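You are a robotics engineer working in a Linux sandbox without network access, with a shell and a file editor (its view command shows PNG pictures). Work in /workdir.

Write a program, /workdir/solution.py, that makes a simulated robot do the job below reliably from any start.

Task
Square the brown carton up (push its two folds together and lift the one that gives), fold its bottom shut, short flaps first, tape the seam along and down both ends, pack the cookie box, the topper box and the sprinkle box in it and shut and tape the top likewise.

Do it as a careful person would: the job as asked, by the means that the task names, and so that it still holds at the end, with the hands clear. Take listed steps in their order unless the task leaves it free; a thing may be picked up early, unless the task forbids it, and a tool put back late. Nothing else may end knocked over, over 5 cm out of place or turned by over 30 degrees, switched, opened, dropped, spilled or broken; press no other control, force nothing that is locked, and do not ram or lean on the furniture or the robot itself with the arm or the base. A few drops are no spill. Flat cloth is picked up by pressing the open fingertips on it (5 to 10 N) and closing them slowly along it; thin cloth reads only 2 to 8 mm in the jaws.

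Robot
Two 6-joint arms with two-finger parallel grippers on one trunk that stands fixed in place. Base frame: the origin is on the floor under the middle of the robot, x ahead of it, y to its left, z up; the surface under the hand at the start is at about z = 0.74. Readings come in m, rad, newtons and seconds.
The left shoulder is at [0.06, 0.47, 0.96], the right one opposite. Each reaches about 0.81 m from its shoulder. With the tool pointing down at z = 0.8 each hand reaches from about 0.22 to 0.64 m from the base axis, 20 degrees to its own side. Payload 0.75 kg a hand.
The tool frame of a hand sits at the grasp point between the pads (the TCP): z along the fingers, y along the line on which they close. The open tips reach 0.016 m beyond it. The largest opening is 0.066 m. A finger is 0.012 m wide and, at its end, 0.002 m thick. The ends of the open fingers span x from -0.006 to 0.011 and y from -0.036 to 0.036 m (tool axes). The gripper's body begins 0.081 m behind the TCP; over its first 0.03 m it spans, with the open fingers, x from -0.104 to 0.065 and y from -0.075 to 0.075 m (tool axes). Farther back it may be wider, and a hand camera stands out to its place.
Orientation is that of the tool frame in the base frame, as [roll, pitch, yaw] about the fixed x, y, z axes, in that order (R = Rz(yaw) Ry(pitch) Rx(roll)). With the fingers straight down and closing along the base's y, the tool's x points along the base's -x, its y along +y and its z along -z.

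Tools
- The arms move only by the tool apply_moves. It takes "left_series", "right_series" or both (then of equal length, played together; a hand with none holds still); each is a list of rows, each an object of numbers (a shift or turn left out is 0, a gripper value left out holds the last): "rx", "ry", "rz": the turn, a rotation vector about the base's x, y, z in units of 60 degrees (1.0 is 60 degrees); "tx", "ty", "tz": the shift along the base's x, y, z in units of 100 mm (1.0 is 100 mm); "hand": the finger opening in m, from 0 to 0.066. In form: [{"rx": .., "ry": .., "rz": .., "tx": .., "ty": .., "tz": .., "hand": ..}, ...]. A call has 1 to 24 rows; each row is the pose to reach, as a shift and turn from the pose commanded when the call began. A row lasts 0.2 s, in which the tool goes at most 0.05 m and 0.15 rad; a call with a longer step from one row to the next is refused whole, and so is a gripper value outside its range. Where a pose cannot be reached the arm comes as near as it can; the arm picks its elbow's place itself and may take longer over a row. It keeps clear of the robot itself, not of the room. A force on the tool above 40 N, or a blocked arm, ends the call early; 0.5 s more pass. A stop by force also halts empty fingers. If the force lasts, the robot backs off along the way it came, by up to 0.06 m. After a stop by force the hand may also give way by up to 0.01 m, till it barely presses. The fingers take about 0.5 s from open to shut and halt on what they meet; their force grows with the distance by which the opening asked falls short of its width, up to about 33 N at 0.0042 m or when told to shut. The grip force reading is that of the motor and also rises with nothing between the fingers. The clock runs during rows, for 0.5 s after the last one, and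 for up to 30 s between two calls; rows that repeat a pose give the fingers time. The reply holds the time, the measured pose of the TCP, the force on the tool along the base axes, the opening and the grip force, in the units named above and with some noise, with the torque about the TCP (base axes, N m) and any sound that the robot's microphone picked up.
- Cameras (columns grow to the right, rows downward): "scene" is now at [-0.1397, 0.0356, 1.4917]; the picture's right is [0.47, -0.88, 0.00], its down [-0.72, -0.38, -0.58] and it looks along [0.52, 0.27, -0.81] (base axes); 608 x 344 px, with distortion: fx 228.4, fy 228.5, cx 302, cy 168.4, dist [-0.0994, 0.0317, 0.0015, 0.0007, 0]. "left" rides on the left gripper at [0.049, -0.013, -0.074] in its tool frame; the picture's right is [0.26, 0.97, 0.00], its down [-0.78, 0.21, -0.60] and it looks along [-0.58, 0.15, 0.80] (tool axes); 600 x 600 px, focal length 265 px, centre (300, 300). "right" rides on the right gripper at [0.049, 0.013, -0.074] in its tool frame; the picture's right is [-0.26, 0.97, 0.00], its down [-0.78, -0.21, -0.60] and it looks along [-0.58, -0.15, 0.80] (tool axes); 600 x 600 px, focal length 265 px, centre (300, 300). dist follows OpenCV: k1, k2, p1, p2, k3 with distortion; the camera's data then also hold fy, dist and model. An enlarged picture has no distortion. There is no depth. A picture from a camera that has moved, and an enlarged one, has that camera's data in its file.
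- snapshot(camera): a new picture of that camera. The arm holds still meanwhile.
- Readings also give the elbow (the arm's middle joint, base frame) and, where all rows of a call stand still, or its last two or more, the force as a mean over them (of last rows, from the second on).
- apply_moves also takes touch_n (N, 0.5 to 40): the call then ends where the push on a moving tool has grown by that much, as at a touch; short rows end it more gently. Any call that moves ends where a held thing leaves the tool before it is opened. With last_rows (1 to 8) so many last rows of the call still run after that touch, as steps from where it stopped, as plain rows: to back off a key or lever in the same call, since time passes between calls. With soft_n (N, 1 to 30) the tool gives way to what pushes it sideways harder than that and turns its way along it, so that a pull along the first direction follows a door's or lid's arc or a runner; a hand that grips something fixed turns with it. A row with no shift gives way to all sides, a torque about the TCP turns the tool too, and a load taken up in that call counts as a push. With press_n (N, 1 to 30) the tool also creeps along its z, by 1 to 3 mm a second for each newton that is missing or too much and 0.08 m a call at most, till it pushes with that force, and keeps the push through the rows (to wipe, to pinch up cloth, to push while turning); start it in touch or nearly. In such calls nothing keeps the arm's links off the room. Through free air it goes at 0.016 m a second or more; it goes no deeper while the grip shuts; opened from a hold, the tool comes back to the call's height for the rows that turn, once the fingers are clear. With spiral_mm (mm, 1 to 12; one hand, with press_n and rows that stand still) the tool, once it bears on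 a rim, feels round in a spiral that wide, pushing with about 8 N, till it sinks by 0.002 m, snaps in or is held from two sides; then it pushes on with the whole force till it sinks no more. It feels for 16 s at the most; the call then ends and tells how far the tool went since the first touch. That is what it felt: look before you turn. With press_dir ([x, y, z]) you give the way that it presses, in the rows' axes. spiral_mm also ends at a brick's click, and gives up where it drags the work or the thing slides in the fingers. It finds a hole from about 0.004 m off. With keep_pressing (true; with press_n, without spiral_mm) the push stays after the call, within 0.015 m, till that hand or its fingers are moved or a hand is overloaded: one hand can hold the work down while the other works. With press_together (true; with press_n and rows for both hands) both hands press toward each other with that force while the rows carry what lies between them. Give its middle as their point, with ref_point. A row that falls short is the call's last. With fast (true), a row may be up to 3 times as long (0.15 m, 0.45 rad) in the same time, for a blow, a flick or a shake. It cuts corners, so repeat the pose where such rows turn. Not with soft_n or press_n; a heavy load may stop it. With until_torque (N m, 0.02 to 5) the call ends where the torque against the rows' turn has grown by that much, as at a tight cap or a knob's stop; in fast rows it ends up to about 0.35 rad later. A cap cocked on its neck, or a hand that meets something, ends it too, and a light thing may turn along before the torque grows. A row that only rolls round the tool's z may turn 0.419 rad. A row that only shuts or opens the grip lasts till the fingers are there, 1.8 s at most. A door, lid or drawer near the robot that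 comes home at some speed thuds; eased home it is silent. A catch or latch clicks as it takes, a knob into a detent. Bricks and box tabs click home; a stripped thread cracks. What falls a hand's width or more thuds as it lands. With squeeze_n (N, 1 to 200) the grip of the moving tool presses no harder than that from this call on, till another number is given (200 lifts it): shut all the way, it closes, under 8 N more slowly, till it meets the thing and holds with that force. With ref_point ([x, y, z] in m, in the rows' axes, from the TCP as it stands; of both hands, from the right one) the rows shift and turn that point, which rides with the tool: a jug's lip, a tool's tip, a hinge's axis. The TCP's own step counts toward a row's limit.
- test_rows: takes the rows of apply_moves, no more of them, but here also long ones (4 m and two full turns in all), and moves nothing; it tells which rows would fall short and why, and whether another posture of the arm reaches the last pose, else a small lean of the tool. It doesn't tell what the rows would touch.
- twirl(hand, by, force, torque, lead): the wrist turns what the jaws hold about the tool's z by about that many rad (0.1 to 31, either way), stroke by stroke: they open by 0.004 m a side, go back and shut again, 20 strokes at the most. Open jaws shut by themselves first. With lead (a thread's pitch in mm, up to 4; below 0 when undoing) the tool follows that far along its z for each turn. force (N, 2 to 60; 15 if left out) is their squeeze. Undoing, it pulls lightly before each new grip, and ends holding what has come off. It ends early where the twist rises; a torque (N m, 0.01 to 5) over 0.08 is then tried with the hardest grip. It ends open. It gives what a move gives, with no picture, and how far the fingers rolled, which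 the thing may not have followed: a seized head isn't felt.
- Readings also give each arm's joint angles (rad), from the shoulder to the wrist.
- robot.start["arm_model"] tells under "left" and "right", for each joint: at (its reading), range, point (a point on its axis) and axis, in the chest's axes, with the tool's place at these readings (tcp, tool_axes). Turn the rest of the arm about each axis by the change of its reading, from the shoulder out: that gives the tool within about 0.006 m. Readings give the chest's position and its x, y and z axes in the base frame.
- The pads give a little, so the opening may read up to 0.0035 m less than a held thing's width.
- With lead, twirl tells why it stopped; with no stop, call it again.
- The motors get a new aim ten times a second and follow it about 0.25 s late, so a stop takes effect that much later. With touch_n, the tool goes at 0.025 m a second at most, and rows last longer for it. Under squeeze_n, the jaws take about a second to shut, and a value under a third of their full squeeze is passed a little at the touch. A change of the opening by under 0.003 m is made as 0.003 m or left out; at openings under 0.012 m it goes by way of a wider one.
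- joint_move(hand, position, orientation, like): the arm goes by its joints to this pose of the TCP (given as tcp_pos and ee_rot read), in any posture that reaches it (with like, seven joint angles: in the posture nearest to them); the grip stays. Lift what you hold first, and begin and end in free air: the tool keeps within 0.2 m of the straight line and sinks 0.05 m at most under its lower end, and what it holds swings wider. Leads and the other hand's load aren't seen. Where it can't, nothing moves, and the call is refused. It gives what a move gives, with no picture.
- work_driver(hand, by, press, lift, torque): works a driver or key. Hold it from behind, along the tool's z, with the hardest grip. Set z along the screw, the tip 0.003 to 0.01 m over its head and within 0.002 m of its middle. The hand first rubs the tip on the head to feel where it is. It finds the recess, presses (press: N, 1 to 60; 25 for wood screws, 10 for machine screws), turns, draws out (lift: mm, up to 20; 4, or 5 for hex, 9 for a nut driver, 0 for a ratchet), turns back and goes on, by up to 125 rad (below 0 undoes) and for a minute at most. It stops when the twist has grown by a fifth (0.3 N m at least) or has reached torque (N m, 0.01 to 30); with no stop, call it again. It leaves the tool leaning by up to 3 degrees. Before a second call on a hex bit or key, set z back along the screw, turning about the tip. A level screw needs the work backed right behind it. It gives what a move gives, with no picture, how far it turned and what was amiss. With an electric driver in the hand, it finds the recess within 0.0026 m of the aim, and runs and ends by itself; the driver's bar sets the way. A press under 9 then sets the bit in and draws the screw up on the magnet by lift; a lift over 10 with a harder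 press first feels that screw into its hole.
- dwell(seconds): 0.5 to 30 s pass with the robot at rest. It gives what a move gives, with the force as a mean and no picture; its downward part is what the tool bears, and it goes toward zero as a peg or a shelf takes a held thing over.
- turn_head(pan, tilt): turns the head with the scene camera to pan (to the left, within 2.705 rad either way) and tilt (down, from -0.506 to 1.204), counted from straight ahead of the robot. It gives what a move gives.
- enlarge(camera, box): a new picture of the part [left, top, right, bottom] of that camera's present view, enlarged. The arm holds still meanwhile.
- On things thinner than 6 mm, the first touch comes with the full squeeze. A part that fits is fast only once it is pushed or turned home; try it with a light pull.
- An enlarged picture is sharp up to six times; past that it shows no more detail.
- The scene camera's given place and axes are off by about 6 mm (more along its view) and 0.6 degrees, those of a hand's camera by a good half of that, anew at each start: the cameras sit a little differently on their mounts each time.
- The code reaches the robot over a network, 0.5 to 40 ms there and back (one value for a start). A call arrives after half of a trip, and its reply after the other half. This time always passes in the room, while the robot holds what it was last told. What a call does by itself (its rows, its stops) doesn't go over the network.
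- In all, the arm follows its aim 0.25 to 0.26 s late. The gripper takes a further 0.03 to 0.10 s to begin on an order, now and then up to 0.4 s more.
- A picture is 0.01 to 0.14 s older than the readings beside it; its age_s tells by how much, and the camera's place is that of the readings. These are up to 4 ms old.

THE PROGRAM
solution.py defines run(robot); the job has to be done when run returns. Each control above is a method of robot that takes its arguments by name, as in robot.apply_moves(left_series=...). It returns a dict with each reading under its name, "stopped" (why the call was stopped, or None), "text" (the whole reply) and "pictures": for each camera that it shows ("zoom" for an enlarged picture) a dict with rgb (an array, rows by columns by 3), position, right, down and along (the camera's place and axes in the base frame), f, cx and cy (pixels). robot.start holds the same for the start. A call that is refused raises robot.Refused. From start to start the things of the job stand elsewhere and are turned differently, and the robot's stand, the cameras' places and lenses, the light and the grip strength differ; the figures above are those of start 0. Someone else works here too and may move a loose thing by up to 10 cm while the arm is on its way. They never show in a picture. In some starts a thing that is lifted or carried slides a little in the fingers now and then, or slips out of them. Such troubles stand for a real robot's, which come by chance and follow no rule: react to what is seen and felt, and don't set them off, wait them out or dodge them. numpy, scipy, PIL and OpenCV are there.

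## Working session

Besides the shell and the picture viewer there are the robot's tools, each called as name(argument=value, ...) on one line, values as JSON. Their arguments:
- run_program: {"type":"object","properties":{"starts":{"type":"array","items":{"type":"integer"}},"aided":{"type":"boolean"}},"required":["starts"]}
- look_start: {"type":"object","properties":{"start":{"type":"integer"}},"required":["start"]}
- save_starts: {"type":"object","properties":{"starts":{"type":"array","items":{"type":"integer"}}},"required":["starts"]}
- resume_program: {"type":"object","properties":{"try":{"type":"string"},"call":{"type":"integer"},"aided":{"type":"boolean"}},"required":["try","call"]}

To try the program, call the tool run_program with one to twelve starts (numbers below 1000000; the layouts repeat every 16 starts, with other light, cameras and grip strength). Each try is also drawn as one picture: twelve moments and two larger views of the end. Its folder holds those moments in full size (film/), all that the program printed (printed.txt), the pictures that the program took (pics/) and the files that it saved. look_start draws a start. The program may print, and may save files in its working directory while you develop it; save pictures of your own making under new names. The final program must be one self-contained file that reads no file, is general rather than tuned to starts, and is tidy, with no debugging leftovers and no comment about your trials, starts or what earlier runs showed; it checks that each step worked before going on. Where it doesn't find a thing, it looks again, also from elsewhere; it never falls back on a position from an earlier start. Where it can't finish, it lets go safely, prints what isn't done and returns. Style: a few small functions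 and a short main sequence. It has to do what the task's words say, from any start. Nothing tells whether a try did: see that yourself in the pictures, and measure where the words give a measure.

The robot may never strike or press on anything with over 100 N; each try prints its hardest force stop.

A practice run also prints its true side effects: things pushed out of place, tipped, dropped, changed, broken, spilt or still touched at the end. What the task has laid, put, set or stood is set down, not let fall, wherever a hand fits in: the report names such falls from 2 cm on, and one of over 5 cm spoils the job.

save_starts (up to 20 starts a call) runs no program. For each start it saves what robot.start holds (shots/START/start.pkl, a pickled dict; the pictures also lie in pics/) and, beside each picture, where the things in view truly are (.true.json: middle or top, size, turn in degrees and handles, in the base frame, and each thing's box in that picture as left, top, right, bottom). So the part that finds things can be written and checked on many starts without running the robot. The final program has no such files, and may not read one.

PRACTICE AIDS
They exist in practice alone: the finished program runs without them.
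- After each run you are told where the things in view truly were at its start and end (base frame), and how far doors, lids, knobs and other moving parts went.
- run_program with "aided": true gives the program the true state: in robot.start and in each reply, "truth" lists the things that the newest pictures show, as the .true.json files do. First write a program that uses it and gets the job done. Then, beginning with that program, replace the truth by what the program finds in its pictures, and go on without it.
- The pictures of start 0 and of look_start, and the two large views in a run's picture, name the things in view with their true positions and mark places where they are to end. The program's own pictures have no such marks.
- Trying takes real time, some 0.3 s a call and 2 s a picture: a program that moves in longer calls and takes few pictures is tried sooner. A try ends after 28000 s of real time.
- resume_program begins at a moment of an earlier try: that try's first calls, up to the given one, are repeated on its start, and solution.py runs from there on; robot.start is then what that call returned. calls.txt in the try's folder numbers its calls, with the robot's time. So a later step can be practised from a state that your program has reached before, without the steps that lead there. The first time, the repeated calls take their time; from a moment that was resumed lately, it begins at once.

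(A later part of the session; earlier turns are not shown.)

View /workdir/v/a.png

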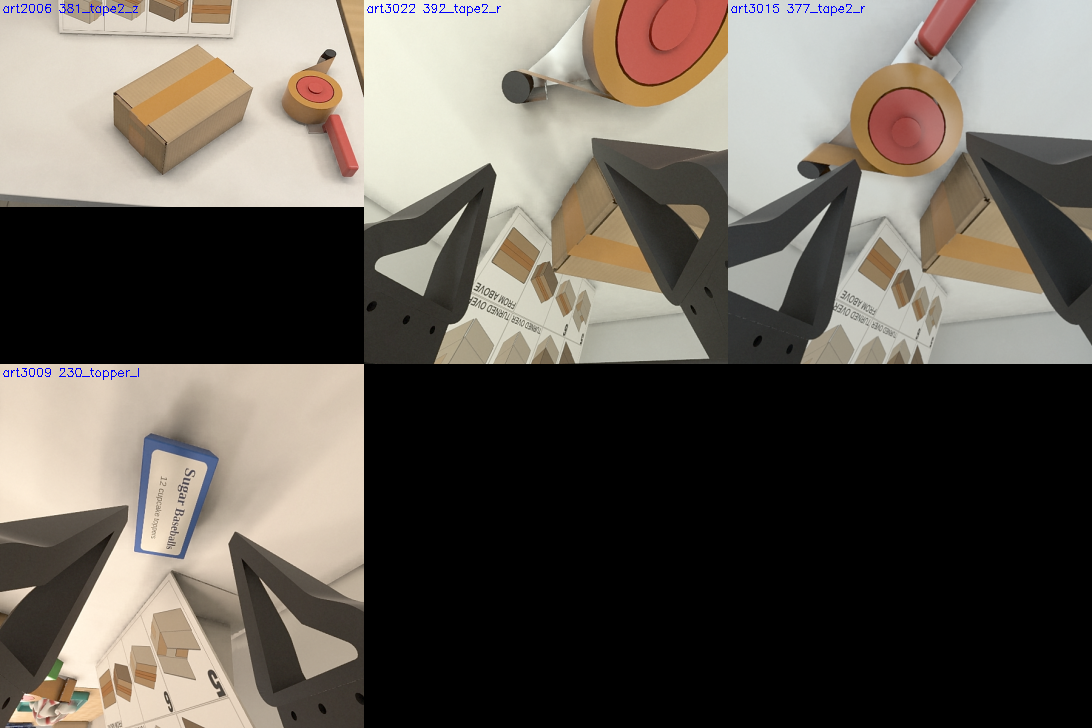

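```bash
cd /workdir; ls; wc -l src/*; cat src/g_main.py; diff -r src src_079
```

```text
dev
final_074.py
final_079.py
pics
runs
shots
solution.py
src
src_062
src_068
src_071
src_073
src_076
src_077
src_079
st
start0
v
  331 src/a_core.py
   22 src/b_things.py
  493 src/c_see.py
  432 src/d_steps.py
  364 src/e_tape.py
  219 src/f_top.py
   63 src/g_main.py
 1924 total


# ---------------------------------------------------------------- the job

def let_go(b):
    """Put down what is still carried, open the fingers and take the hands away, but for one that holds the flaps shut."""
    if b.holding:
        carton = b.at['carton']
        hold_shut(b, Spot(carton.c + (b.arm['left'].fingertip() - carton.at(HOLD_AT, 0)) * (1, 1, 0), carton.yaw))
    if b.put_down and any(b.arm[hand].gap() > 0.001 for hand in b.put_down[1:]):
        b.put_down[0]()
    b.put_down = None
    hands = b.free_hands()
    for hand in hands:
        if b.arm[hand].gap() > 0.001:
            b.grip(hand, min(OPEN, b.arm[hand].gap() + 0.014))
    for height, hand in product((0.05, 0.2), hands):
        b.lift(np.clip(1.0 - b.arm[hand].want.p[2], 0, height), hand)
    b.park(*hands)


def attempt(b, step, *arguments):
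    """Try a step till it works, and tell whether it did."""
    for b.tries in (0, 1, 2, 3, 4, 1, 2, 3):
        try:
            if b.tries:
                let_go(b)
            step(b, *arguments)
            return True
        except (Trouble, b.robot.Refused) as trouble:
            print('Trouble:', trouble)
            note(b, 'trouble')
    return False


JOB = (
    ('find the things', survey),
    ('square the carton up', open_carton),
    ('stand it bottom up', turn_carton, stand_on_flaps, 'tube', 'open'),
    ('fold the short bottom flaps', tuck_bottom_flaps),
    ('fold the long bottom flaps', shut_bottom),
    ('tape the bottom', seal, 'bottom shut'),
    ('put the gun down', tidy_gun),
    ('lay the carton on its end', turn_carton, lay_on_end, 'bottom shut', 'on end'),
    ('stand it on its bottom', turn_carton, stand_on_bottom, 'on end', 'upright'),
    ('spread the long top flaps', splay_long_flaps),
    *[(f'pack the {name}', pack, name) for name in BOXES],
    ('fold the top flaps', shut_top),
    ('slide the carton out', slide_shut),
    ('tape the top', seal, 'top shut'),
    ('put the gun back', tidy_gun),
)


def run(robot):
    b = Bench(robot)
    for number, (_, *step) in enumerate(JOB):
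        if not attempt(b, *step):
            b.holding = False
            attempt(b, let_go)
            print('Not done:', '; '.join(what for what, *_ in JOB[number:]))
            return
    print('The carton is packed and taped.')
diff -r src/c_see.py src_079/c_see.py
342,345c342
<     """Where the opened carton is, and in which of the states. It is taken to be near its last place unless another fits better."""
<     def best(places, turns):
<         return max((fit_carton(b, view, state, places, turns) for state in states), key=lambda other: other.quality)
< 
---
>     """Where the opened carton is, and in which of the states; its turn is taken to be near the one last known."""
348,351c345,348
<         sight = best([known], [0])
<         if sight.quality < 0.93:
<             elsewhere = best([known, *likely_places(b, view, (CARD,), 0.15, known[2])][:3], (0, -45, 45, 90))
<             sight = elsewhere if elsewhere.quality > sight.quality + 0.02 else sight
---
>         for places, turns in (([known], [0]), ([known, *likely_places(b, view, (CARD,), 0.15, known[2])][:3], (0, -45, 45, 90))):
>             sight = max((fit_carton(b, view, state, places, turns) for state in states), key=lambda other: other.quality)
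>             if sight.quality > 0.93:
>                 break
```

```bash
cd /workdir; cat src/e_tape.py
```

```text
# ---------------------------------------------------------------- taping

def holding_gun(point, yaw, pitch, roll=90, push=0 * Z, weight=GUN_WEIGHT):
    """The way of the right hand that puts the gun's roller on a point."""
    G = rot(Z, yaw) @ rot(Y, pitch) @ rot(X, roll)
    reach = G @ (ROLLER - GUN_GRIP.p)
    load = wrench(push, reach) + wrench(weight * Z, G @ (GUN_MIDDLE - GUN_GRIP.p))
    return Way(point - reach, G @ GUN_GRIP.R, None, load)


def high_enough(way):
    """Whether the gripper and the wrist stay off the table and the robot's base, and the shoulder within its range."""
    body, wrist = way.p + way.R @ vec(-0.104, 0, -0.1), way.p - WRIST * way.R[:, 2]
    return (body[2] > np.interp(body[0], (0.115, 0.13, 0.142, 0.15), (0.94, 0.915, 0.885, TABLE + 0.12))
            and wrist[2] > np.interp(wrist[0], (0.15, 0.19, 0.21, 0.23), (0.882, 0.866, 0.842, 0.8))
            and inverse('right', way.p, way.R)[1][1] < 1.18)


def roller_at(way):
    return way.p + way.R @ GUN_GRIP.R.T @ (ROLLER - GUN_GRIP.p)


def rearing(gun):
    """Ways that stand the lying gun up on its nose, so that its weight does not twist it in the fingers."""
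    ways = []
    for pitch, roll, share in ((0, 7, 0), (12, 15, 0.15), (24, 35, 0.5), (32, 65, 1)):
        yaw = gun.yaw + share * wrap(-15 - gun.yaw)
        axle = rot(Z, yaw) @ rot(Y, pitch) @ rot(X, roll) @ Z
        rise = ROLLER_RADIUS * np.hypot(*axle[:2]) - 0.002 - GUN_HEIGHT
        ways.append(holding_gun(gun.at(*ROLLER + rise * Z) + GUN_HEIGHT * axle, yaw, pitch, roll, weight=1.5 * (pitch > 0)))
    return ways


def hanging(carton, lean):
    """The gun in the air beside the carton, on its way there and back."""
    return holding_gun(vec(*carton.at(0.13, -0.17)[:2], carton.c[2] + 0.11), carton.yaw, 90 - lean)


def on_gun(gun, points):
    """Where points of the gun are when it lies on its side or upside down."""
    return gun.c + (points * vec(1, 1 - 2 * gun.lie, 1)) @ gun.R.T


def gun_rim(gun):
    return on_gun(gun, np.array([*np.linspace(HANDLE_END, ROLL, 7), ROLLER, *drum(ROLL, ROLL_RADIUS, 0, 0)]))[:, :2]


def drawback(b, gun):
    """How badly the gun would lie there: far from its place, against something or out of reach."""
    bump = max(0, 0.01 - clearance(gun_rim(gun), obstacles(b, 'gun')).min())
    return np.linalg.norm(gun.c - b.gun_home.c) + 10 * bump + 5 * max(0, radius('right', gun.c) - 0.68)


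def push_gun_over(b, gun):
    """Tip the standing gun to the side where it lands best: by turns with a pull on its top and a push against its roll."""
    proper = 1 if gun.lie == ON_ITS_EDGE else -1
    side = min((proper, -proper), key=lambda y: drawback(b, Spot(gun.at(0, 0.075 * y), gun.yaw, y != proper)) + 0.05 * (y != proper))
    top, way = gun.at(ROLL[0], 0.006 * side, 0.077), rot(Z, gun.yaw) @ Y * side
    b.pushes += 1
    if b.pushes % 2:
        drag(b, {'right': np.linspace(top, top + 0.08 * way, 4)}, 6)
    else:
        points = [top + along * way + up * Z for along, up in ((-0.06, 0.09), (-0.06, -0.017), (0.04, -0.017), (0.03, 0.1))]
        b.go('right', *[tip(point, reaching('right', point, off_carton(b, 'right', points[0])), 0) for point in points], speed=0.1)


def draw_gun(b, gun):
    """Draw the lying gun by its hub towards its place, round what is in the way or off what it rests on."""
    def cost(shift):
        return sum(drawback(b, Spot(gun.c + share * shift, gun.yaw, gun.lie)) for share in (0.3, 0.6, 0.8, 1))

    shift = min((length * vec(cos(a), sin(a), 0) for length in (0.07, 0.14) for a in range(0, 360, 15)), key=cost)
    hub = gun.at(ROLL[0], 0, 0.025)
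    drag(b, {'right': np.linspace(hub, vec(*(hub + shift)[:2], TABLE + 0.054), 4)}, 5)


def lay_gun_home(b, gun):
    """Lift the gun by the end of its handle, held so loosely that it hangs; turn it, and lay it down in its place."""
    def laying(ahead, height, lean):
        return Way(b.gun_home.at(*HANDLE_END + vec(ahead, 0, height)), b.gun_home.R @ rot(Y, -lean) @ DOWN)

    end = on_gun(gun, HANDLE_END)
    twist = np.clip(wrap(gun.yaw + 180 * gun.lie - heading(end - SHOULDER['right'])), -170, 170)
    grasp = Way(end, reaching('right', end, off_carton(b, 'right', end)) @ rot(Z, -twist))
    above = within_reach('right', Way(end + 0.3 * Z, outward('right', end)))
    b.go('right', above, moved(grasp, 0.1 * Z, 0.055))
    b.go('right', grasp, speed=0.08)
    b.grip('right', 0, 12)
    note(b, 'end gripped')
    if b.arm['right'].gap() > 0.015:
        b.go('right', above._replace(R=above.R @ rot(Z, -twist)), above, laying(0.2, 0.3, 30), speed=0.12)
        note(b, 'hung')
    if b.arm['right'].gap() > 0.015:
        b.go('right', *[laying(0.2 - 0.278 * sin(a), 0.278 * cos(a) + 0.025 * sin(a) - GUN_HEIGHT, 30 - a / 2) for a in (0, 15, 30, 46)],
             laying(0, 0, 0), speed=0.08, touching=True)
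        note(b, 'laid')
        b.at['gun'] = b.gun_home
    b.grip('right', 0.05)
    b.lift(0.12, 'right')


def clear_gun_home(b):
    """Slide boxes out of the gun's place, but for one that the gun covers. Tells whether the place is clear then."""
    names = [name for name in BOXES if name in b.at and nearer_hand(b.at[name].c) == 'right']
    for name in names:
        b.at[name] = match(b, scene_view(b, b.at[name].c, 0.2), name) or b.at[name]
    free = [name for name in names if np.linalg.norm(gun_rim(b.at['gun']) - b.at[name].c[:2], axis=1).min() > 0.03]
    make_room(b, free, gun_zones(b.gun_home) + [(b.at['carton'], PACKING_ROOM - 0.03)], PICKING_REACH + 0.09)
    return all(clearance(b.at[name].c[:2], gun_zones(b.gun_home)) > 0.02 for name in names)


def tidy_gun(b):
    """See that the gun lies on its side in its place; bring it there if it has fallen or was moved."""
    lift_failed, b.pushes = b.tries in (2, 4), 0
    for _ in range(8):
        gun = find(b, 'gun')
        if gun.lie == ON_ITS_SIDE and not gun.tilt and gun.near(b.gun_home, 0.045, 20):
            return gun
        blocked = not clear_gun_home(b)
        hub, end = gun.at(ROLL[0], 0), on_gun(gun, HANDLE_END)
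        awkward = clearance(end[:2], things(b, 'gun')) < 0.03 or radius('right', end) > np.clip(radius('right', hub), 0.58, 0.7)
        if gun.lie >= ON_ITS_EDGE:
            push_gun_over(b, gun)
        elif blocked or awkward or lift_failed and not gun.near(b.gun_home, 0.04, 360):
            draw_gun(b, gun)
            lift_failed = False
        else:
            lay_gun_home(b, gun)
            lift_failed = True
        b.park('right')
    raise Trouble('the gun does not come to lie in its place')


def fetch_gun(b, carton):
    for _ in range(4):
        ways = rearing(tidy_gun(b))
        b.grip('right', 0.05)
        b.jump('right', moved(ways[0], 0.12 * Z), wrist_up=True)
        b.go('right', moved(ways[0], 0.06 * Z))
        if close_look(b, 'right', 'gun'):
            b.go('right', ways[0], speed=0.08)
            b.go('right', ways[0]._replace(gap=0), hold=3, touching=True)
            note(b, 'gun gripped')
            if 0.017 < b.arm['right'].gap() < 0.031:
                b.put_down = lambda: (b.lift(0.1, 'right'), return_gun(b, carton)), 'right'
                b.go('right', *ways[1:], speed=0.12, touching=True)
                note(b, 'reared')
                b.go('right', ways[-1]._replace(p=ways[-1].p + 0.08 * Z), hanging(carton, 10))
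                return
            b.grip('right', 0.05)
        b.lift(0.08, 'right')
        b.park('right')
    raise Trouble('the handle of the gun does not come between the fingers')


def return_gun(b, carton):
    ways = rearing(b.gun_home)[::-1]
    b.go('right', hanging(carton, 30), *[ways[0]._replace(p=ways[0].p + up * Z) for up in (0.1, 0.03)])
    b.put_down = None
    b.go('right', *ways, speed=0.08, touching=True)
    b.grip('right', 0.05)
    b.lift(0.12, 'right')
    b.park('right')


class Roller:
    """Steers the gun's roller in the plane of the seam, by stops (x, z, lean of the gun)."""

    def __init__(self, b):
        self.b, self.stop, self.askew = b, None, 0
        self.shift, self.aside = np.zeros(3), 0         # the aim less the true place; how far it leads sideways
        self.go((OUTSIDE - 0.02, ABOVE + 0.05, 0), speed=0.15)

    def go(self, *stops, push=0 * Z, speed=0.1):
        ways, carton = [], self.b.at['carton']
        for stop in np.array(stops, float):
            last = stop if self.stop is None else self.stop
            for x, z, lean in np.linspace(last, stop, 2 + int(abs(stop[2] - last[2]) / 12))[1:]:
                point = carton.at(*vec(x, self.aside, z) + self.shift)
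                raised = [holding_gun(point, carton.yaw + self.askew, 90 - lean + max(0, k - 7), 90 - min(k, 7), carton.R @ push)
                          for k in range(max(1, int(lean) - 55))]       # where it is too low: first canted, then steeper
                ways.append(next(filter(high_enough, raised), raised[-1]))
            self.stop = stop
        self.b.braced('right', *ways, share=0.55, speed=speed)

    def lag(self):
        arm = self.b.arm['right']
        return (roller_at(arm.want) - roller_at(arm.pose())) @ self.b.at['carton'].R

    def settle(self, push, least=-1.0):
        """Move the aim to where the roller is along the push, so that only the push bears on it. Tells how far."""
        ahead = max(least, -self.lag() @ unit(push))
        self.shift += ahead * unit(push)
        return ahead

    def feel(self, push, gap):
        """Creep along the push till the carton answers it, which should be after the gap. The arm is slow to start."""
        self.shift -= gap * unit(push)
        self.stop[:2] += gap * unit(push)[::2]
        for step in range(16):
            self.shift += 0.003 * unit(push)
            self.go(self.stop, push=push, speed=0.05)
            if self.settle(push, -1 if step > 1 else 0) < -0.0005:
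                return
        raise Trouble('the roller does not meet the carton')

    def sight(self):
        """Learn by sight where the roller truly is, at the height of its stop. Tells its turn off the seam."""
        now, (x, z, _) = self.b.arm['right'].pose(), self.stop
        found, G = find_roller(self.b, self.b.at['carton'].at(x, self.aside, z), now.R @ GUN_GRIP.R.T)
        note(self.b, 'sighted', self)
        self.shift[:2], self.aside = ((roller_at(now) - found) @ self.b.at['carton'].R)[:2], 0
        return np.degrees(G[:, 2] @ self.b.at['carton'].R[:, 0])

    def touch_top(self, x, y, lean):
        """Learn where the roller truly is: its height by touching the flaps, the rest by sight."""
        self.aside = y
        self.go((x, ABOVE + 0.02, lean))
        self.feel(-2.5 * Z, 0.02)
        self.sight()
        self.go((x, ABOVE + 0.015, lean))

    def bear(self, stop, push):
        """Go to a stop under a push, and tell how far the roller sank along it. Count the tape that was heard coming off."""
        self.go(stop, push=push, speed=0.04)
        self.b.rips += 'rip' in self.b.heard
        note(self.b, 'bear', self)
        self.aside = np.clip(self.lag()[1], -0.008, 0.008)
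        return self.settle(push)

    def press(self, stop, push):
        """Bear on the carton with the push, till the roller sinks no farther."""
        if not any(self.bear(stop, push) < 0.005 for _ in range(4)):
            raise Trouble('the roller finds nothing to bear on')

    def roll(self, *stops, push):
        if any(abs(self.bear(stop, push)) > 0.02 or np.linalg.norm(self.lag()) > 0.025 for stop in stops):
            raise Trouble('the roller does not run along the carton')


OUTSIDE, ABOVE, LEG = END + ROLLER_RADIUS, LID + ROLLER_RADIUS, 0.002      # the roller's x at a wall, its z on top and lowest
FAR_LEAN, NEAR_LEAN, FAR_PUSH, TOP_PUSH, NEAR_PUSH = -52, 86, -7.5 * X, -8 * Z, 6.5 * X


def tape_far_end(roller):
    """Roll up the far wall and on over its edge."""
    rips = roller.b.rips
    roller.touch_top(0.085, -0.045, -35)
    roller.go((OUTSIDE + 0.02, ABOVE + 0.015, -40), (OUTSIDE + 0.02, LEG, FAR_LEAN))
    roller.feel(-3 * X, 0.02)
    roller.press((OUTSIDE, LEG, FAR_LEAN), FAR_PUSH)
    roller.roll((OUTSIDE, 0.03, FAR_LEAN), push=FAR_PUSH)
    roller.go((OUTSIDE - 0.006, ABOVE + 0.04, FAR_LEAN + 3), push=FAR_PUSH, speed=0.03)
    note(roller.b, 'far top', roller)
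    roller.go((END - 0.012, ABOVE + 0.045, FAR_LEAN + 10))
    roller.b.rips = rips        # only tape on the seam holds the flaps


def tape_along(roller):
    """Roll along the seam towards the robot; the left hand lets go once enough tape was heard coming off."""
    b = roller.b
    for _ in range(3):
        roller.touch_top(0.085, 0, 0)
        roller.press((0.085, ABOVE, 0), TOP_PUSH)
        roller.go((END + 0.006, ABOVE, 0), push=TOP_PUSH, speed=0.03)
        note(b, 'far edge', roller)
        roller.go((END + 0.006, ABOVE + 0.015, 0), (0.09, ABOVE + 0.015, 0), (0.09, ABOVE + 0.003, 0))
        roller.press((0.09, ABOVE, 0), TOP_PUSH)
        roller.roll(*[(x, ABOVE, 0) for x in (0.06, 0.03, -0.003)], push=TOP_PUSH)
        if b.rips >= 3:
            break
        roller.go((0, ABOVE + 0.02, 0))
    else:
        raise Trouble('the tape does not stick')
    release(b, b.at['carton'])
    roller.roll(*[(x, ABOVE, 8) for x in (-0.03, -0.06, -0.09)], push=TOP_PUSH)
    roller.go((-0.09, ABOVE, 8), (-END - 0.012, ABOVE, 8), push=1.35 * TOP_PUSH, speed=0.03)
    note(b, 'near top', roller)
    roller.go((-END - 0.012, ABOVE + 0.02, 8), (-END, ABOVE + 0.02, 40))


def steady(carton, up=0.0, push=0 * Z):
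    """The left fingertips on the far half of the taped flaps, clear of the gun at the near wall."""
    point = carton.at(0.02, 0.045, LID + up)
    return tip(point, rot(Z, heading(point - SHOULDER['left']) - 32) @ rot(Y, -55) @ DOWN, 0, push)


def tape_near_end(roller):
    """Press the tape on, rung by rung up to the near edge, and roll it down the wall."""
    b, carton = roller.b, roller.b.at['carton']
    middle, *rungs = (vec(-OUTSIDE, z, NEAR_LEAN) for z in (0.036, 0.046, 0.056, 0.066))
    release(b, carton)
    roller.askew, roller.shift[2] = 4, 0        # the push twists the gun to the right in the fingers
    roller.go((-0.09, ABOVE + 0.018, NEAR_LEAN))
    roller.askew += np.clip(4 - roller.sight(), -5, 3)
    roller.shift[1] += 0.006
    roller.go((-OUTSIDE - 0.014, ABOVE + 0.018, NEAR_LEAN), middle - 0.014 * X)
    b.go('left', steady(carton, 0.06), steady(carton, 0.015))
    b.go('left', steady(carton, 0, -13 * Z), speed=0.06, touching=True)
    roller.feel(3 * X, 0.014)
    roller.press(middle, NEAR_PUSH)
    for rung in rungs:
        roller.go(roller.stop - 0.008 * X, rung - 0.008 * X, rung - 0.003 * X)
        roller.go(rung, push=NEAR_PUSH, speed=0.04)
        note(b, 'near edge', roller)
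        if roller.lag()[0] < -0.005:
            break
    roller.go(roller.stop - 0.01 * X, middle - 0.01 * X, middle - 0.003 * X)
    roller.press(middle, NEAR_PUSH)
    roller.roll((-OUTSIDE, LEG + 0.002, NEAR_LEAN), push=NEAR_PUSH)
    cut_tape(roller)


def cut_tape(roller):
    """Tip the blade towards the near wall, and push it on till the tape is heard to part."""
    roller.go((-OUTSIDE - 0.012, LEG + 0.003, 70), (-OUTSIDE - 0.025, LEG + 0.008, 32))
    for x in np.arange(-OUTSIDE - 0.012, -OUTSIDE + 0.025, 0.006):
        roller.go((x, LEG + 0.008, 32), push=3 * X, speed=0.05)
        note(roller.b, 'cut', roller)
        if 'snap' in roller.b.heard or roller.lag()[0] > 0.012:
            break
    roller.go((-OUTSIDE - 0.035, LEG + 0.008, 32), (-OUTSIDE - 0.035, ABOVE + 0.05, 32))


TAPING = {'far end': tape_far_end, 'seam': tape_along, 'near end': tape_near_end}


def bare_parts(b, state):
    """Look at the seam and at both ends, and name the parts that lack tape."""
    carton = find_carton(b, state).spot
    above = scene_view(b, carton.c + 0.03 * Z, 0.13)
    b.go('right', within_reach('right', Way(carton.at(0.19, -0.105, LID + 0.04), rot(Z, carton.yaw + 125) @ DOWN, OPEN)))
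    behind = hand_view(b, 'right')
    b.park('right')
    legs, seam = np.linspace(0.016, 0.037, 4)[:, None] * Z, np.linspace(-0.103, 0.103, 24)[:, None] * X
    lanes = ((behind, carton_in(behind, carton), legs + END * X), (above, carton, seam + LID * Z), (above, carton, legs - END * X))
    return [part for part, lane in zip(TAPING, lanes) if not shows_tape(*lane)]


def tape_parts(b, carton):
    if b.bare != ['near end']:
        hold_shut(b, carton)
    fetch_gun(b, carton)
    roller = Roller(b)
    while b.bare:
        TAPING[b.bare[0]](roller)
        del b.bare[0]
    return_gun(b, carton)


def seal(b, state):
    """Tape the seam and both ends, look whether the tape is on, and go over what is still bare."""
    for _ in range(4):
        if b.bare:
            tape_parts(b, find_carton(b, state).spot)
        release(b, b.at['carton'])
        b.lift(0.08, 'left')
        b.park('left')
        b.bare = bare_parts(b, state)
        if not b.bare:
            return
    print('Not done: the tape does not look whole on the', ' and the '.join(b.bare))
```

```bash
cd /workdir; cat src/a_core.py; cat dev/build.py
```

```text
"""Square up a flat carton, shut and tape its bottom, pack three boxes in it, shut and tape its top."""
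import re
from collections import namedtuple
from copy import copy
from itertools import chain, product

import cv2
import numpy as np
from scipy.optimize import least_squares
from scipy.spatial.transform import Rotation

X, Y, Z = np.eye(3)
SIDE = {'left': 1, 'right': -1}
TABLE = 0.74


class Trouble(Exception):
    """A step did not go as it should."""


# ---------------------------------------------------------------- geometry (m, degrees)

def vec(*values):
    return np.array(values, float)


def unit(v):
    return v / np.linalg.norm(v)


def sin(degrees):
    return np.sin(np.radians(degrees))


def cos(degrees):
    return np.cos(np.radians(degrees))


def heading(v):
    return np.degrees(np.arctan2(v[1], v[0]))


def wrap(degrees, period=360):
    return (degrees + period / 2) % period - period / 2


def turn(rotvec):
    return cv2.Rodrigues(np.asarray(rotvec, float))[0]


def rot(axis, degrees):
    return turn(axis * np.radians(degrees))


def rotvec(R):
    return Rotation.from_matrix(R).as_rotvec()


class Spot:
    """A centre and a turn about the vertical; for a thing, also the side that it lies on and its tilt from there."""

    def __init__(self, centre, yaw, lie=0, tilt=(0, 0)):
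        self.c, self.yaw, self.lie, self.tilt = np.array(centre, float), yaw, lie, np.hypot(*tilt)
        self.R = rot(Z, yaw) @ rot(Y, tilt[0]) @ rot(X, tilt[1])

    def at(self, x, y, z=0.0):
        return self.c + self.R @ vec(x, y, z)

    def toward(self, other, share):
        return Spot(self.c + share * (other.c - self.c), self.yaw + share * wrap(other.yaw - self.yaw))

    def near(self, other, distance, degrees):
        return np.linalg.norm((other.c - self.c)[:2]) < distance and abs(wrap(other.yaw - self.yaw)) < degrees


# ---------------------------------------------------------------- the arms

SHOULDER = {hand: vec(0.06, 0.47 * side, 0.96) for hand, side in SIDE.items()}
UPPER_ARM, FOREARM, WRIST, CRANK = 0.3059, 0.3, 0.1997, 0.1974
JOINT_RANGE = np.array([[-3.054, 3.054], [-1.815, 1.2217], [0.035, 3.107],
                        [-3.054, 3.054], [-1.8326, 2.199], [-3.054, 3.054]])
STIFFNESS = vec(90, 300, 250, 40, 70, 20)       # N m per rad
DOWN = np.diag([-1.0, 1.0, -1.0])
FINGERTIP = 0.016
OPEN = 0.066

# A tool pose to reach, with the finger opening and the force and torque that the tool is to exert there.
Way = namedtuple('Way', 'p R gap load', defaults=(None, np.zeros(6)))


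def forward(hand, q):
    """Tool position, tool axes and Jacobian at the joint angles q."""
    spin, upper = -SIDE[hand] * Z, UPPER_ARM * vec(np.sin(CRANK), 0, np.cos(CRANK))
    links = ((spin, 0 * Z), (Y, upper), (Y, FOREARM * Z), (spin, 0 * Z), (Y, 0 * Z), (spin, WRIST * Z))
    p, R, joints = SHOULDER[hand], np.eye(3), []
    for angle, (axis, link) in zip(q, links):
        joints.append((p, R @ axis))
        R = R @ turn(axis * angle)
        p = p + R @ link
    points, axes = map(np.array, zip(*joints))
    return p, R, np.hstack([np.cross(axes, p - points), axes]).T


def inverse(hand, p, R):
    """Joint angles for a tool pose: with the wrist bent down, and with it bent the other way."""
    s, wrist = -SIDE[hand], p - WRIST * R[:, 2] - SHOULDER[hand]
    d = min(np.linalg.norm(wrist), UPPER_ARM + FOREARM - 1e-4)
    waist, slope = np.arctan2(wrist[1], wrist[0]), np.arctan2(np.hypot(*wrist[:2]), wrist[2])
    upper = slope - np.arccos((UPPER_ARM ** 2 + d * d - FOREARM ** 2) / (2 * UPPER_ARM * d)) - CRANK
    fore = slope + np.arccos((FOREARM ** 2 + d * d - UPPER_ARM ** 2) / (2 * FOREARM * d))
    M = (turn(waist * Z) @ turn(fore * Y)).T @ R
    twist, bend, roll = np.arctan2(M[1, 2], M[0, 2]), np.arccos(np.clip(M[2, 2], -1, 1)), np.arctan2(M[2, 1], -M[2, 0])
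    arm = [s * waist, upper, fore - upper]
    return (vec(*arm, s * twist, bend, s * roll),
            vec(*arm, s * (twist - np.pi * np.sign(twist)), -bend, s * (roll - np.pi * np.sign(roll))))


def sag_and_friction(q):
    """How far each joint rests off its aim by the arm's weight, and how far it trails by friction."""
    fore = q[1] + q[2]
    tool = np.sin(fore) * np.cos(q[4]) + np.cos(fore) * np.sin(q[4]) * np.cos(q[3])
    sag = vec(0, 0.0162 * np.sin(q[1] + CRANK) + 0.0118 * np.sin(fore) + 0.002 * tool,
              0.0072 * np.sin(fore) + 0.0156 * tool, 0, 0, 0)
    return sag, vec(0.0037, 0, 0.0059, 0.0031, 0.0032, 0.009) + 0.63 * np.abs(sag)


def wrench(force, arm):
    return np.concatenate([force, np.cross(arm, force)])


def tip(point, R, gap=None, push=0 * Z):
    """The way that puts the fingertips on a point, pushing with a force."""
    reach = FINGERTIP * R[:, 2]
    return Way(point - reach, R, gap, wrench(push, reach))


def moved(way, shift, gap=None):
    """The same way shifted, without its load."""
    return Way(way.p + shift, way.R, way.gap if gap is None else gap)


def between(a, b, share):
    return Way(a.p + share * (b.p - a.p), turn(share * rotvec(b.R @ a.R.T)) @ a.R, b.gap,
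               a.load + share * (b.load - a.load))


def radius(hand, point):
    return np.linalg.norm((point - SHOULDER[hand])[:2])


def within_reach(hand, way):
    """The way, drawn towards the shoulder as far as it takes."""
    wrist = way.p - WRIST * way.R[:, 2] - SHOULDER[hand]
    room = np.sqrt(max(0.01, 0.575 ** 2 - wrist[2] ** 2))
    return moved(way, min(0, room / np.hypot(*wrist[:2]) - 1) * wrist * (1, 1, 0))


def outward(hand, point):
    """Tool axes that point down with the camera on the shoulder's side."""
    return rot(Z, heading(point - SHOULDER[hand])) @ DOWN


class Arm:
    """What one arm was told. Its aim leads the wanted pose by sag, friction and the load."""

    def __init__(self, hand, reading):
        self.hand, self.reading, self.offset = hand, reading, np.zeros(6)      # offset: true less read joint angles
        self.reset()

    def joints(self):
        return np.delete(self.reading[self.hand + '_joint angles'], 2)

    def as_read(self):
        R = Rotation.from_euler('xyz', self.reading[self.hand + '_ee_rot']).as_matrix()
        return Way(vec(*self.reading[self.hand + '_tcp_pos']), R)

    def pose(self):
        read = self.as_read()
        (p, R, _), (true_p, true_R, _) = (forward(self.hand, self.joints() + k * self.offset) for k in (0, 1))
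        return Way(read.p + true_p - p, true_R @ R.T @ read.R)

    def fingertip(self):
        now = self.pose()
        return now.p + FINGERTIP * now.R[:, 2]

    def gap(self):
        return self.reading[self.hand + '_grip_width']

    def lag(self):
        return self.want.p - self.pose().p

    def reset(self):
        self.want, self.aim = self.pose(), self.as_read()
        self.q, self.sense = self.joints() + self.offset, np.zeros(6)

    def lead(self, way, q=None):
        if q is None:
            q = min(inverse(self.hand, way.p, way.R), key=lambda other: np.abs(other - self.q).sum())
        self.sense, self.q = np.clip(self.sense + (q - self.q) / 0.003, -1, 1), q
        sag, friction = sag_and_friction(q)
        give = forward(self.hand, q)[2].T @ way.load / STIFFNESS
        return Way(*forward(self.hand, q - self.offset - sag + friction * self.sense + give)[:2])

    def rows(self, ways):
        """Rows for apply_moves through closely spaced ways."""
        start, rows, self.aims = self.aim, [], []
        for way in ways:
            goal = self.lead(way)
            shift, twist = goal.p - self.aim.p, rotvec(goal.R @ self.aim.R.T)
            self.aim = Way(self.aim.p + shift * min(1, 0.0495 / (np.linalg.norm(shift) + 1e-9)),
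                           turn(twist * min(1, 0.148 / (np.linalg.norm(twist) + 1e-9))) @ self.aim.R)
            self.aims.append(self.aim)
            values = [*(self.aim.p - start.p) * 10, *rotvec(self.aim.R @ start.R.T) / np.radians(60)]
            rows.append(dict(zip(('tx', 'ty', 'tz', 'rx', 'ry', 'rz'), map(float, values))))
            if way.gap is not None:
                rows[-1]['hand'] = float(way.gap)
        self.want = ways[-1]
        return rows

    def ended(self, row, way, short):
        """The rows ended early, at this way or short of it by a distance."""
        self.want, self.aim = way, self.aims[row - 1]
        self.aim = moved(self.aim, -short * unit(self.lag()))

    def learn(self):
        """After a move through free air, take most of the remaining error into the next aims."""
        now = self.pose()
        self.aim = Way(self.aim.p - 0.6 * self.lag(), turn(0.4 * rotvec(now.R @ self.want.R.T)) @ self.aim.R)


class Bench:
    """The robot and what it knows about the table."""

    def __init__(self, robot):
        self.robot, self.heard, self.tries = robot, '', 0
        self.at, self.mount = {}, {camera: np.zeros(6) for camera in ('scene', *SIDE)}
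        self.splay = 0              # how far the long top flaps stand outwards
        self.pushes = 0             # how often the gun was pushed as one that stands
        self.holding = False        # whether the left hand holds the flaps shut
        self.put_down = None        # how to put down what a hand carries
        self.arm = {hand: Arm(hand, robot.start) for hand in SIDE}

    def free_hands(self):
        return ['right'] if self.holding else list(SIDE)

    def call(self, tool, **arguments):
        reply = getattr(self.robot, tool)(**arguments)
        if 'left_tcp_pos' in reply:
            self.heard += str(reply.get('heard') or '')
            for arm in self.arm.values():
                arm.reading = reply
        if reply['stopped']:
            for arm in self.arm.values():       # a stop takes the push off both arms
                arm.reset()
            if 'left the tool' in reply['stopped']:
                self.put_down = None
            raise Trouble(reply['stopped'])
        return reply

    def play(self, steps, **options):
        """Play closely spaced ways for each hand named. A row that falls short ends a call, and the rest then follows."""
        while count := min(24, len(next(iter(steps.values())))):
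            reply = self.call('apply_moves', **options,
                              **{hand + '_series': self.arm[hand].rows(line[:count]) for hand, line in steps.items()})
            short = {key.split()[0]: re.findall(r'row (\d+): .*?short by ([0-9.]+) m', str(text))[-1]
                     for key, text in reply.items() if 'out of reach' in key and 'short by' in str(text)}
            if short:
                count = max(int(row) for row, _ in short.values())
                for hand, line in steps.items():
                    self.arm[hand].ended(count, line[count - 1], float(short.get(hand, (0, 0))[1]))
                if max(float(distance) for _, distance in short.values()) > 0.015:
                    for hand in short:
                        self.arm[hand].want = self.arm[hand].pose()
                    raise Trouble('a hand does not reach its place')
            steps = {hand: line[count:] for hand, line in steps.items()}

    def move(self, ways, speed=0.2, hold=0, touching=False):
        """Play one list of ways for each hand named, in step with one another."""
        steps = {hand: [self.arm[hand].want] for hand in ways}
        for goals in zip(*ways.values()):
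            legs = [(steps[hand][-1], goal) for hand, goal in zip(ways, goals)]
            count = max(max(np.linalg.norm(b.p - a.p) / (0.2 * speed), np.linalg.norm(rotvec(b.R @ a.R.T)) / 0.125,
                            np.linalg.norm((b.load - a.load)[:3]) / 4) for a, b in legs)
            count = max(1, int(np.ceil(count - 1e-6)))
            for hand, (a, b) in zip(ways, legs):
                steps[hand] += [between(a, b, (k + 1) / count) for k in range(count)]
        self.heard = ''
        self.play({hand: line[1:] + line[-1:] * hold for hand, line in steps.items()})
        if not touching:
            for hand in ways:
                self.arm[hand].learn()

    def go(self, hand, *ways, **how):
        self.move({hand: ways}, **how)

    def expect_near(self, distance, trouble, *hands):
        if any(np.linalg.norm(self.arm[hand].lag()) > distance for hand in hands or SIDE):
            raise Trouble(trouble)

    def both(self, ways_of, **how):
        self.move({hand: ways_of(hand) for hand in SIDE}, **how)

    def braced(self, hand, *ways, share=1.0, **how):
        """Move one hand while the other, where it is, takes up a share of the level part of the push."""
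        other = min(SIDE, key=hand.__eq__)
        still = self.arm[other].want
        self.move({hand: ways, other: [still._replace(load=vec(*-share * way.load[:2], *still.load[2:])) for way in ways]},
                  touching=True, **how)

    def grip(self, hand, gap, squeeze=200):
        self.play({hand: [self.arm[hand].want._replace(gap=gap)] * (3 if squeeze > 100 else 12)}, squeeze_n=squeeze)

    def jump(self, hand, way, wrist_up=False):
        """Go by the joints, which may change the way that the wrist is bent."""
        q, arm = inverse(hand, way.p, way.R)[wrist_up], self.arm[hand]
        aim = copy(arm).lead(way, q)
        self.call('joint_move', hand=hand, position=aim.p.tolist(), like=np.insert(q, 2, 0).tolist(),
                  orientation=Rotation.from_matrix(aim.R).as_euler('xyz').tolist())
        arm.want, arm.aim = way, arm.lead(way, q)

    def lift(self, height, hand):
        self.go(hand, within_reach(hand, moved(self.arm[hand].want, height * Z)))

    def park(self, *hands):
        """Take hands that are clear of the work out of the scene camera's view."""
        ways = {hand: [Way(vec(0.3, 0.4 * SIDE[hand], 1.04), DOWN)] for hand in hands or SIDE}
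        for hand in list(ways):
            if self.arm[hand].q[4] < 0 or abs(self.arm[hand].q[3]) > 1.7:
                self.jump(hand, *ways.pop(hand))
        if ways:
            self.move(ways)
"""writes the final self-contained file"""
import glob,re,sys,ast
src=''.join(open(f).read() for f in sorted(glob.glob('/workdir/src/*.py')))
out=[l for l in src.split('\n') if not re.match(r'\s*(note|seen)\(',l)]
s='\n'.join(out)
s=re.sub(r'JOINT_RANGE = .*\n.*\n','',s)
ast.parse(s)
open(sys.argv[1] if len(sys.argv)>1 else '/workdir/solution.py','w').write(s); print(len(s.split('\n')),'lines')
```

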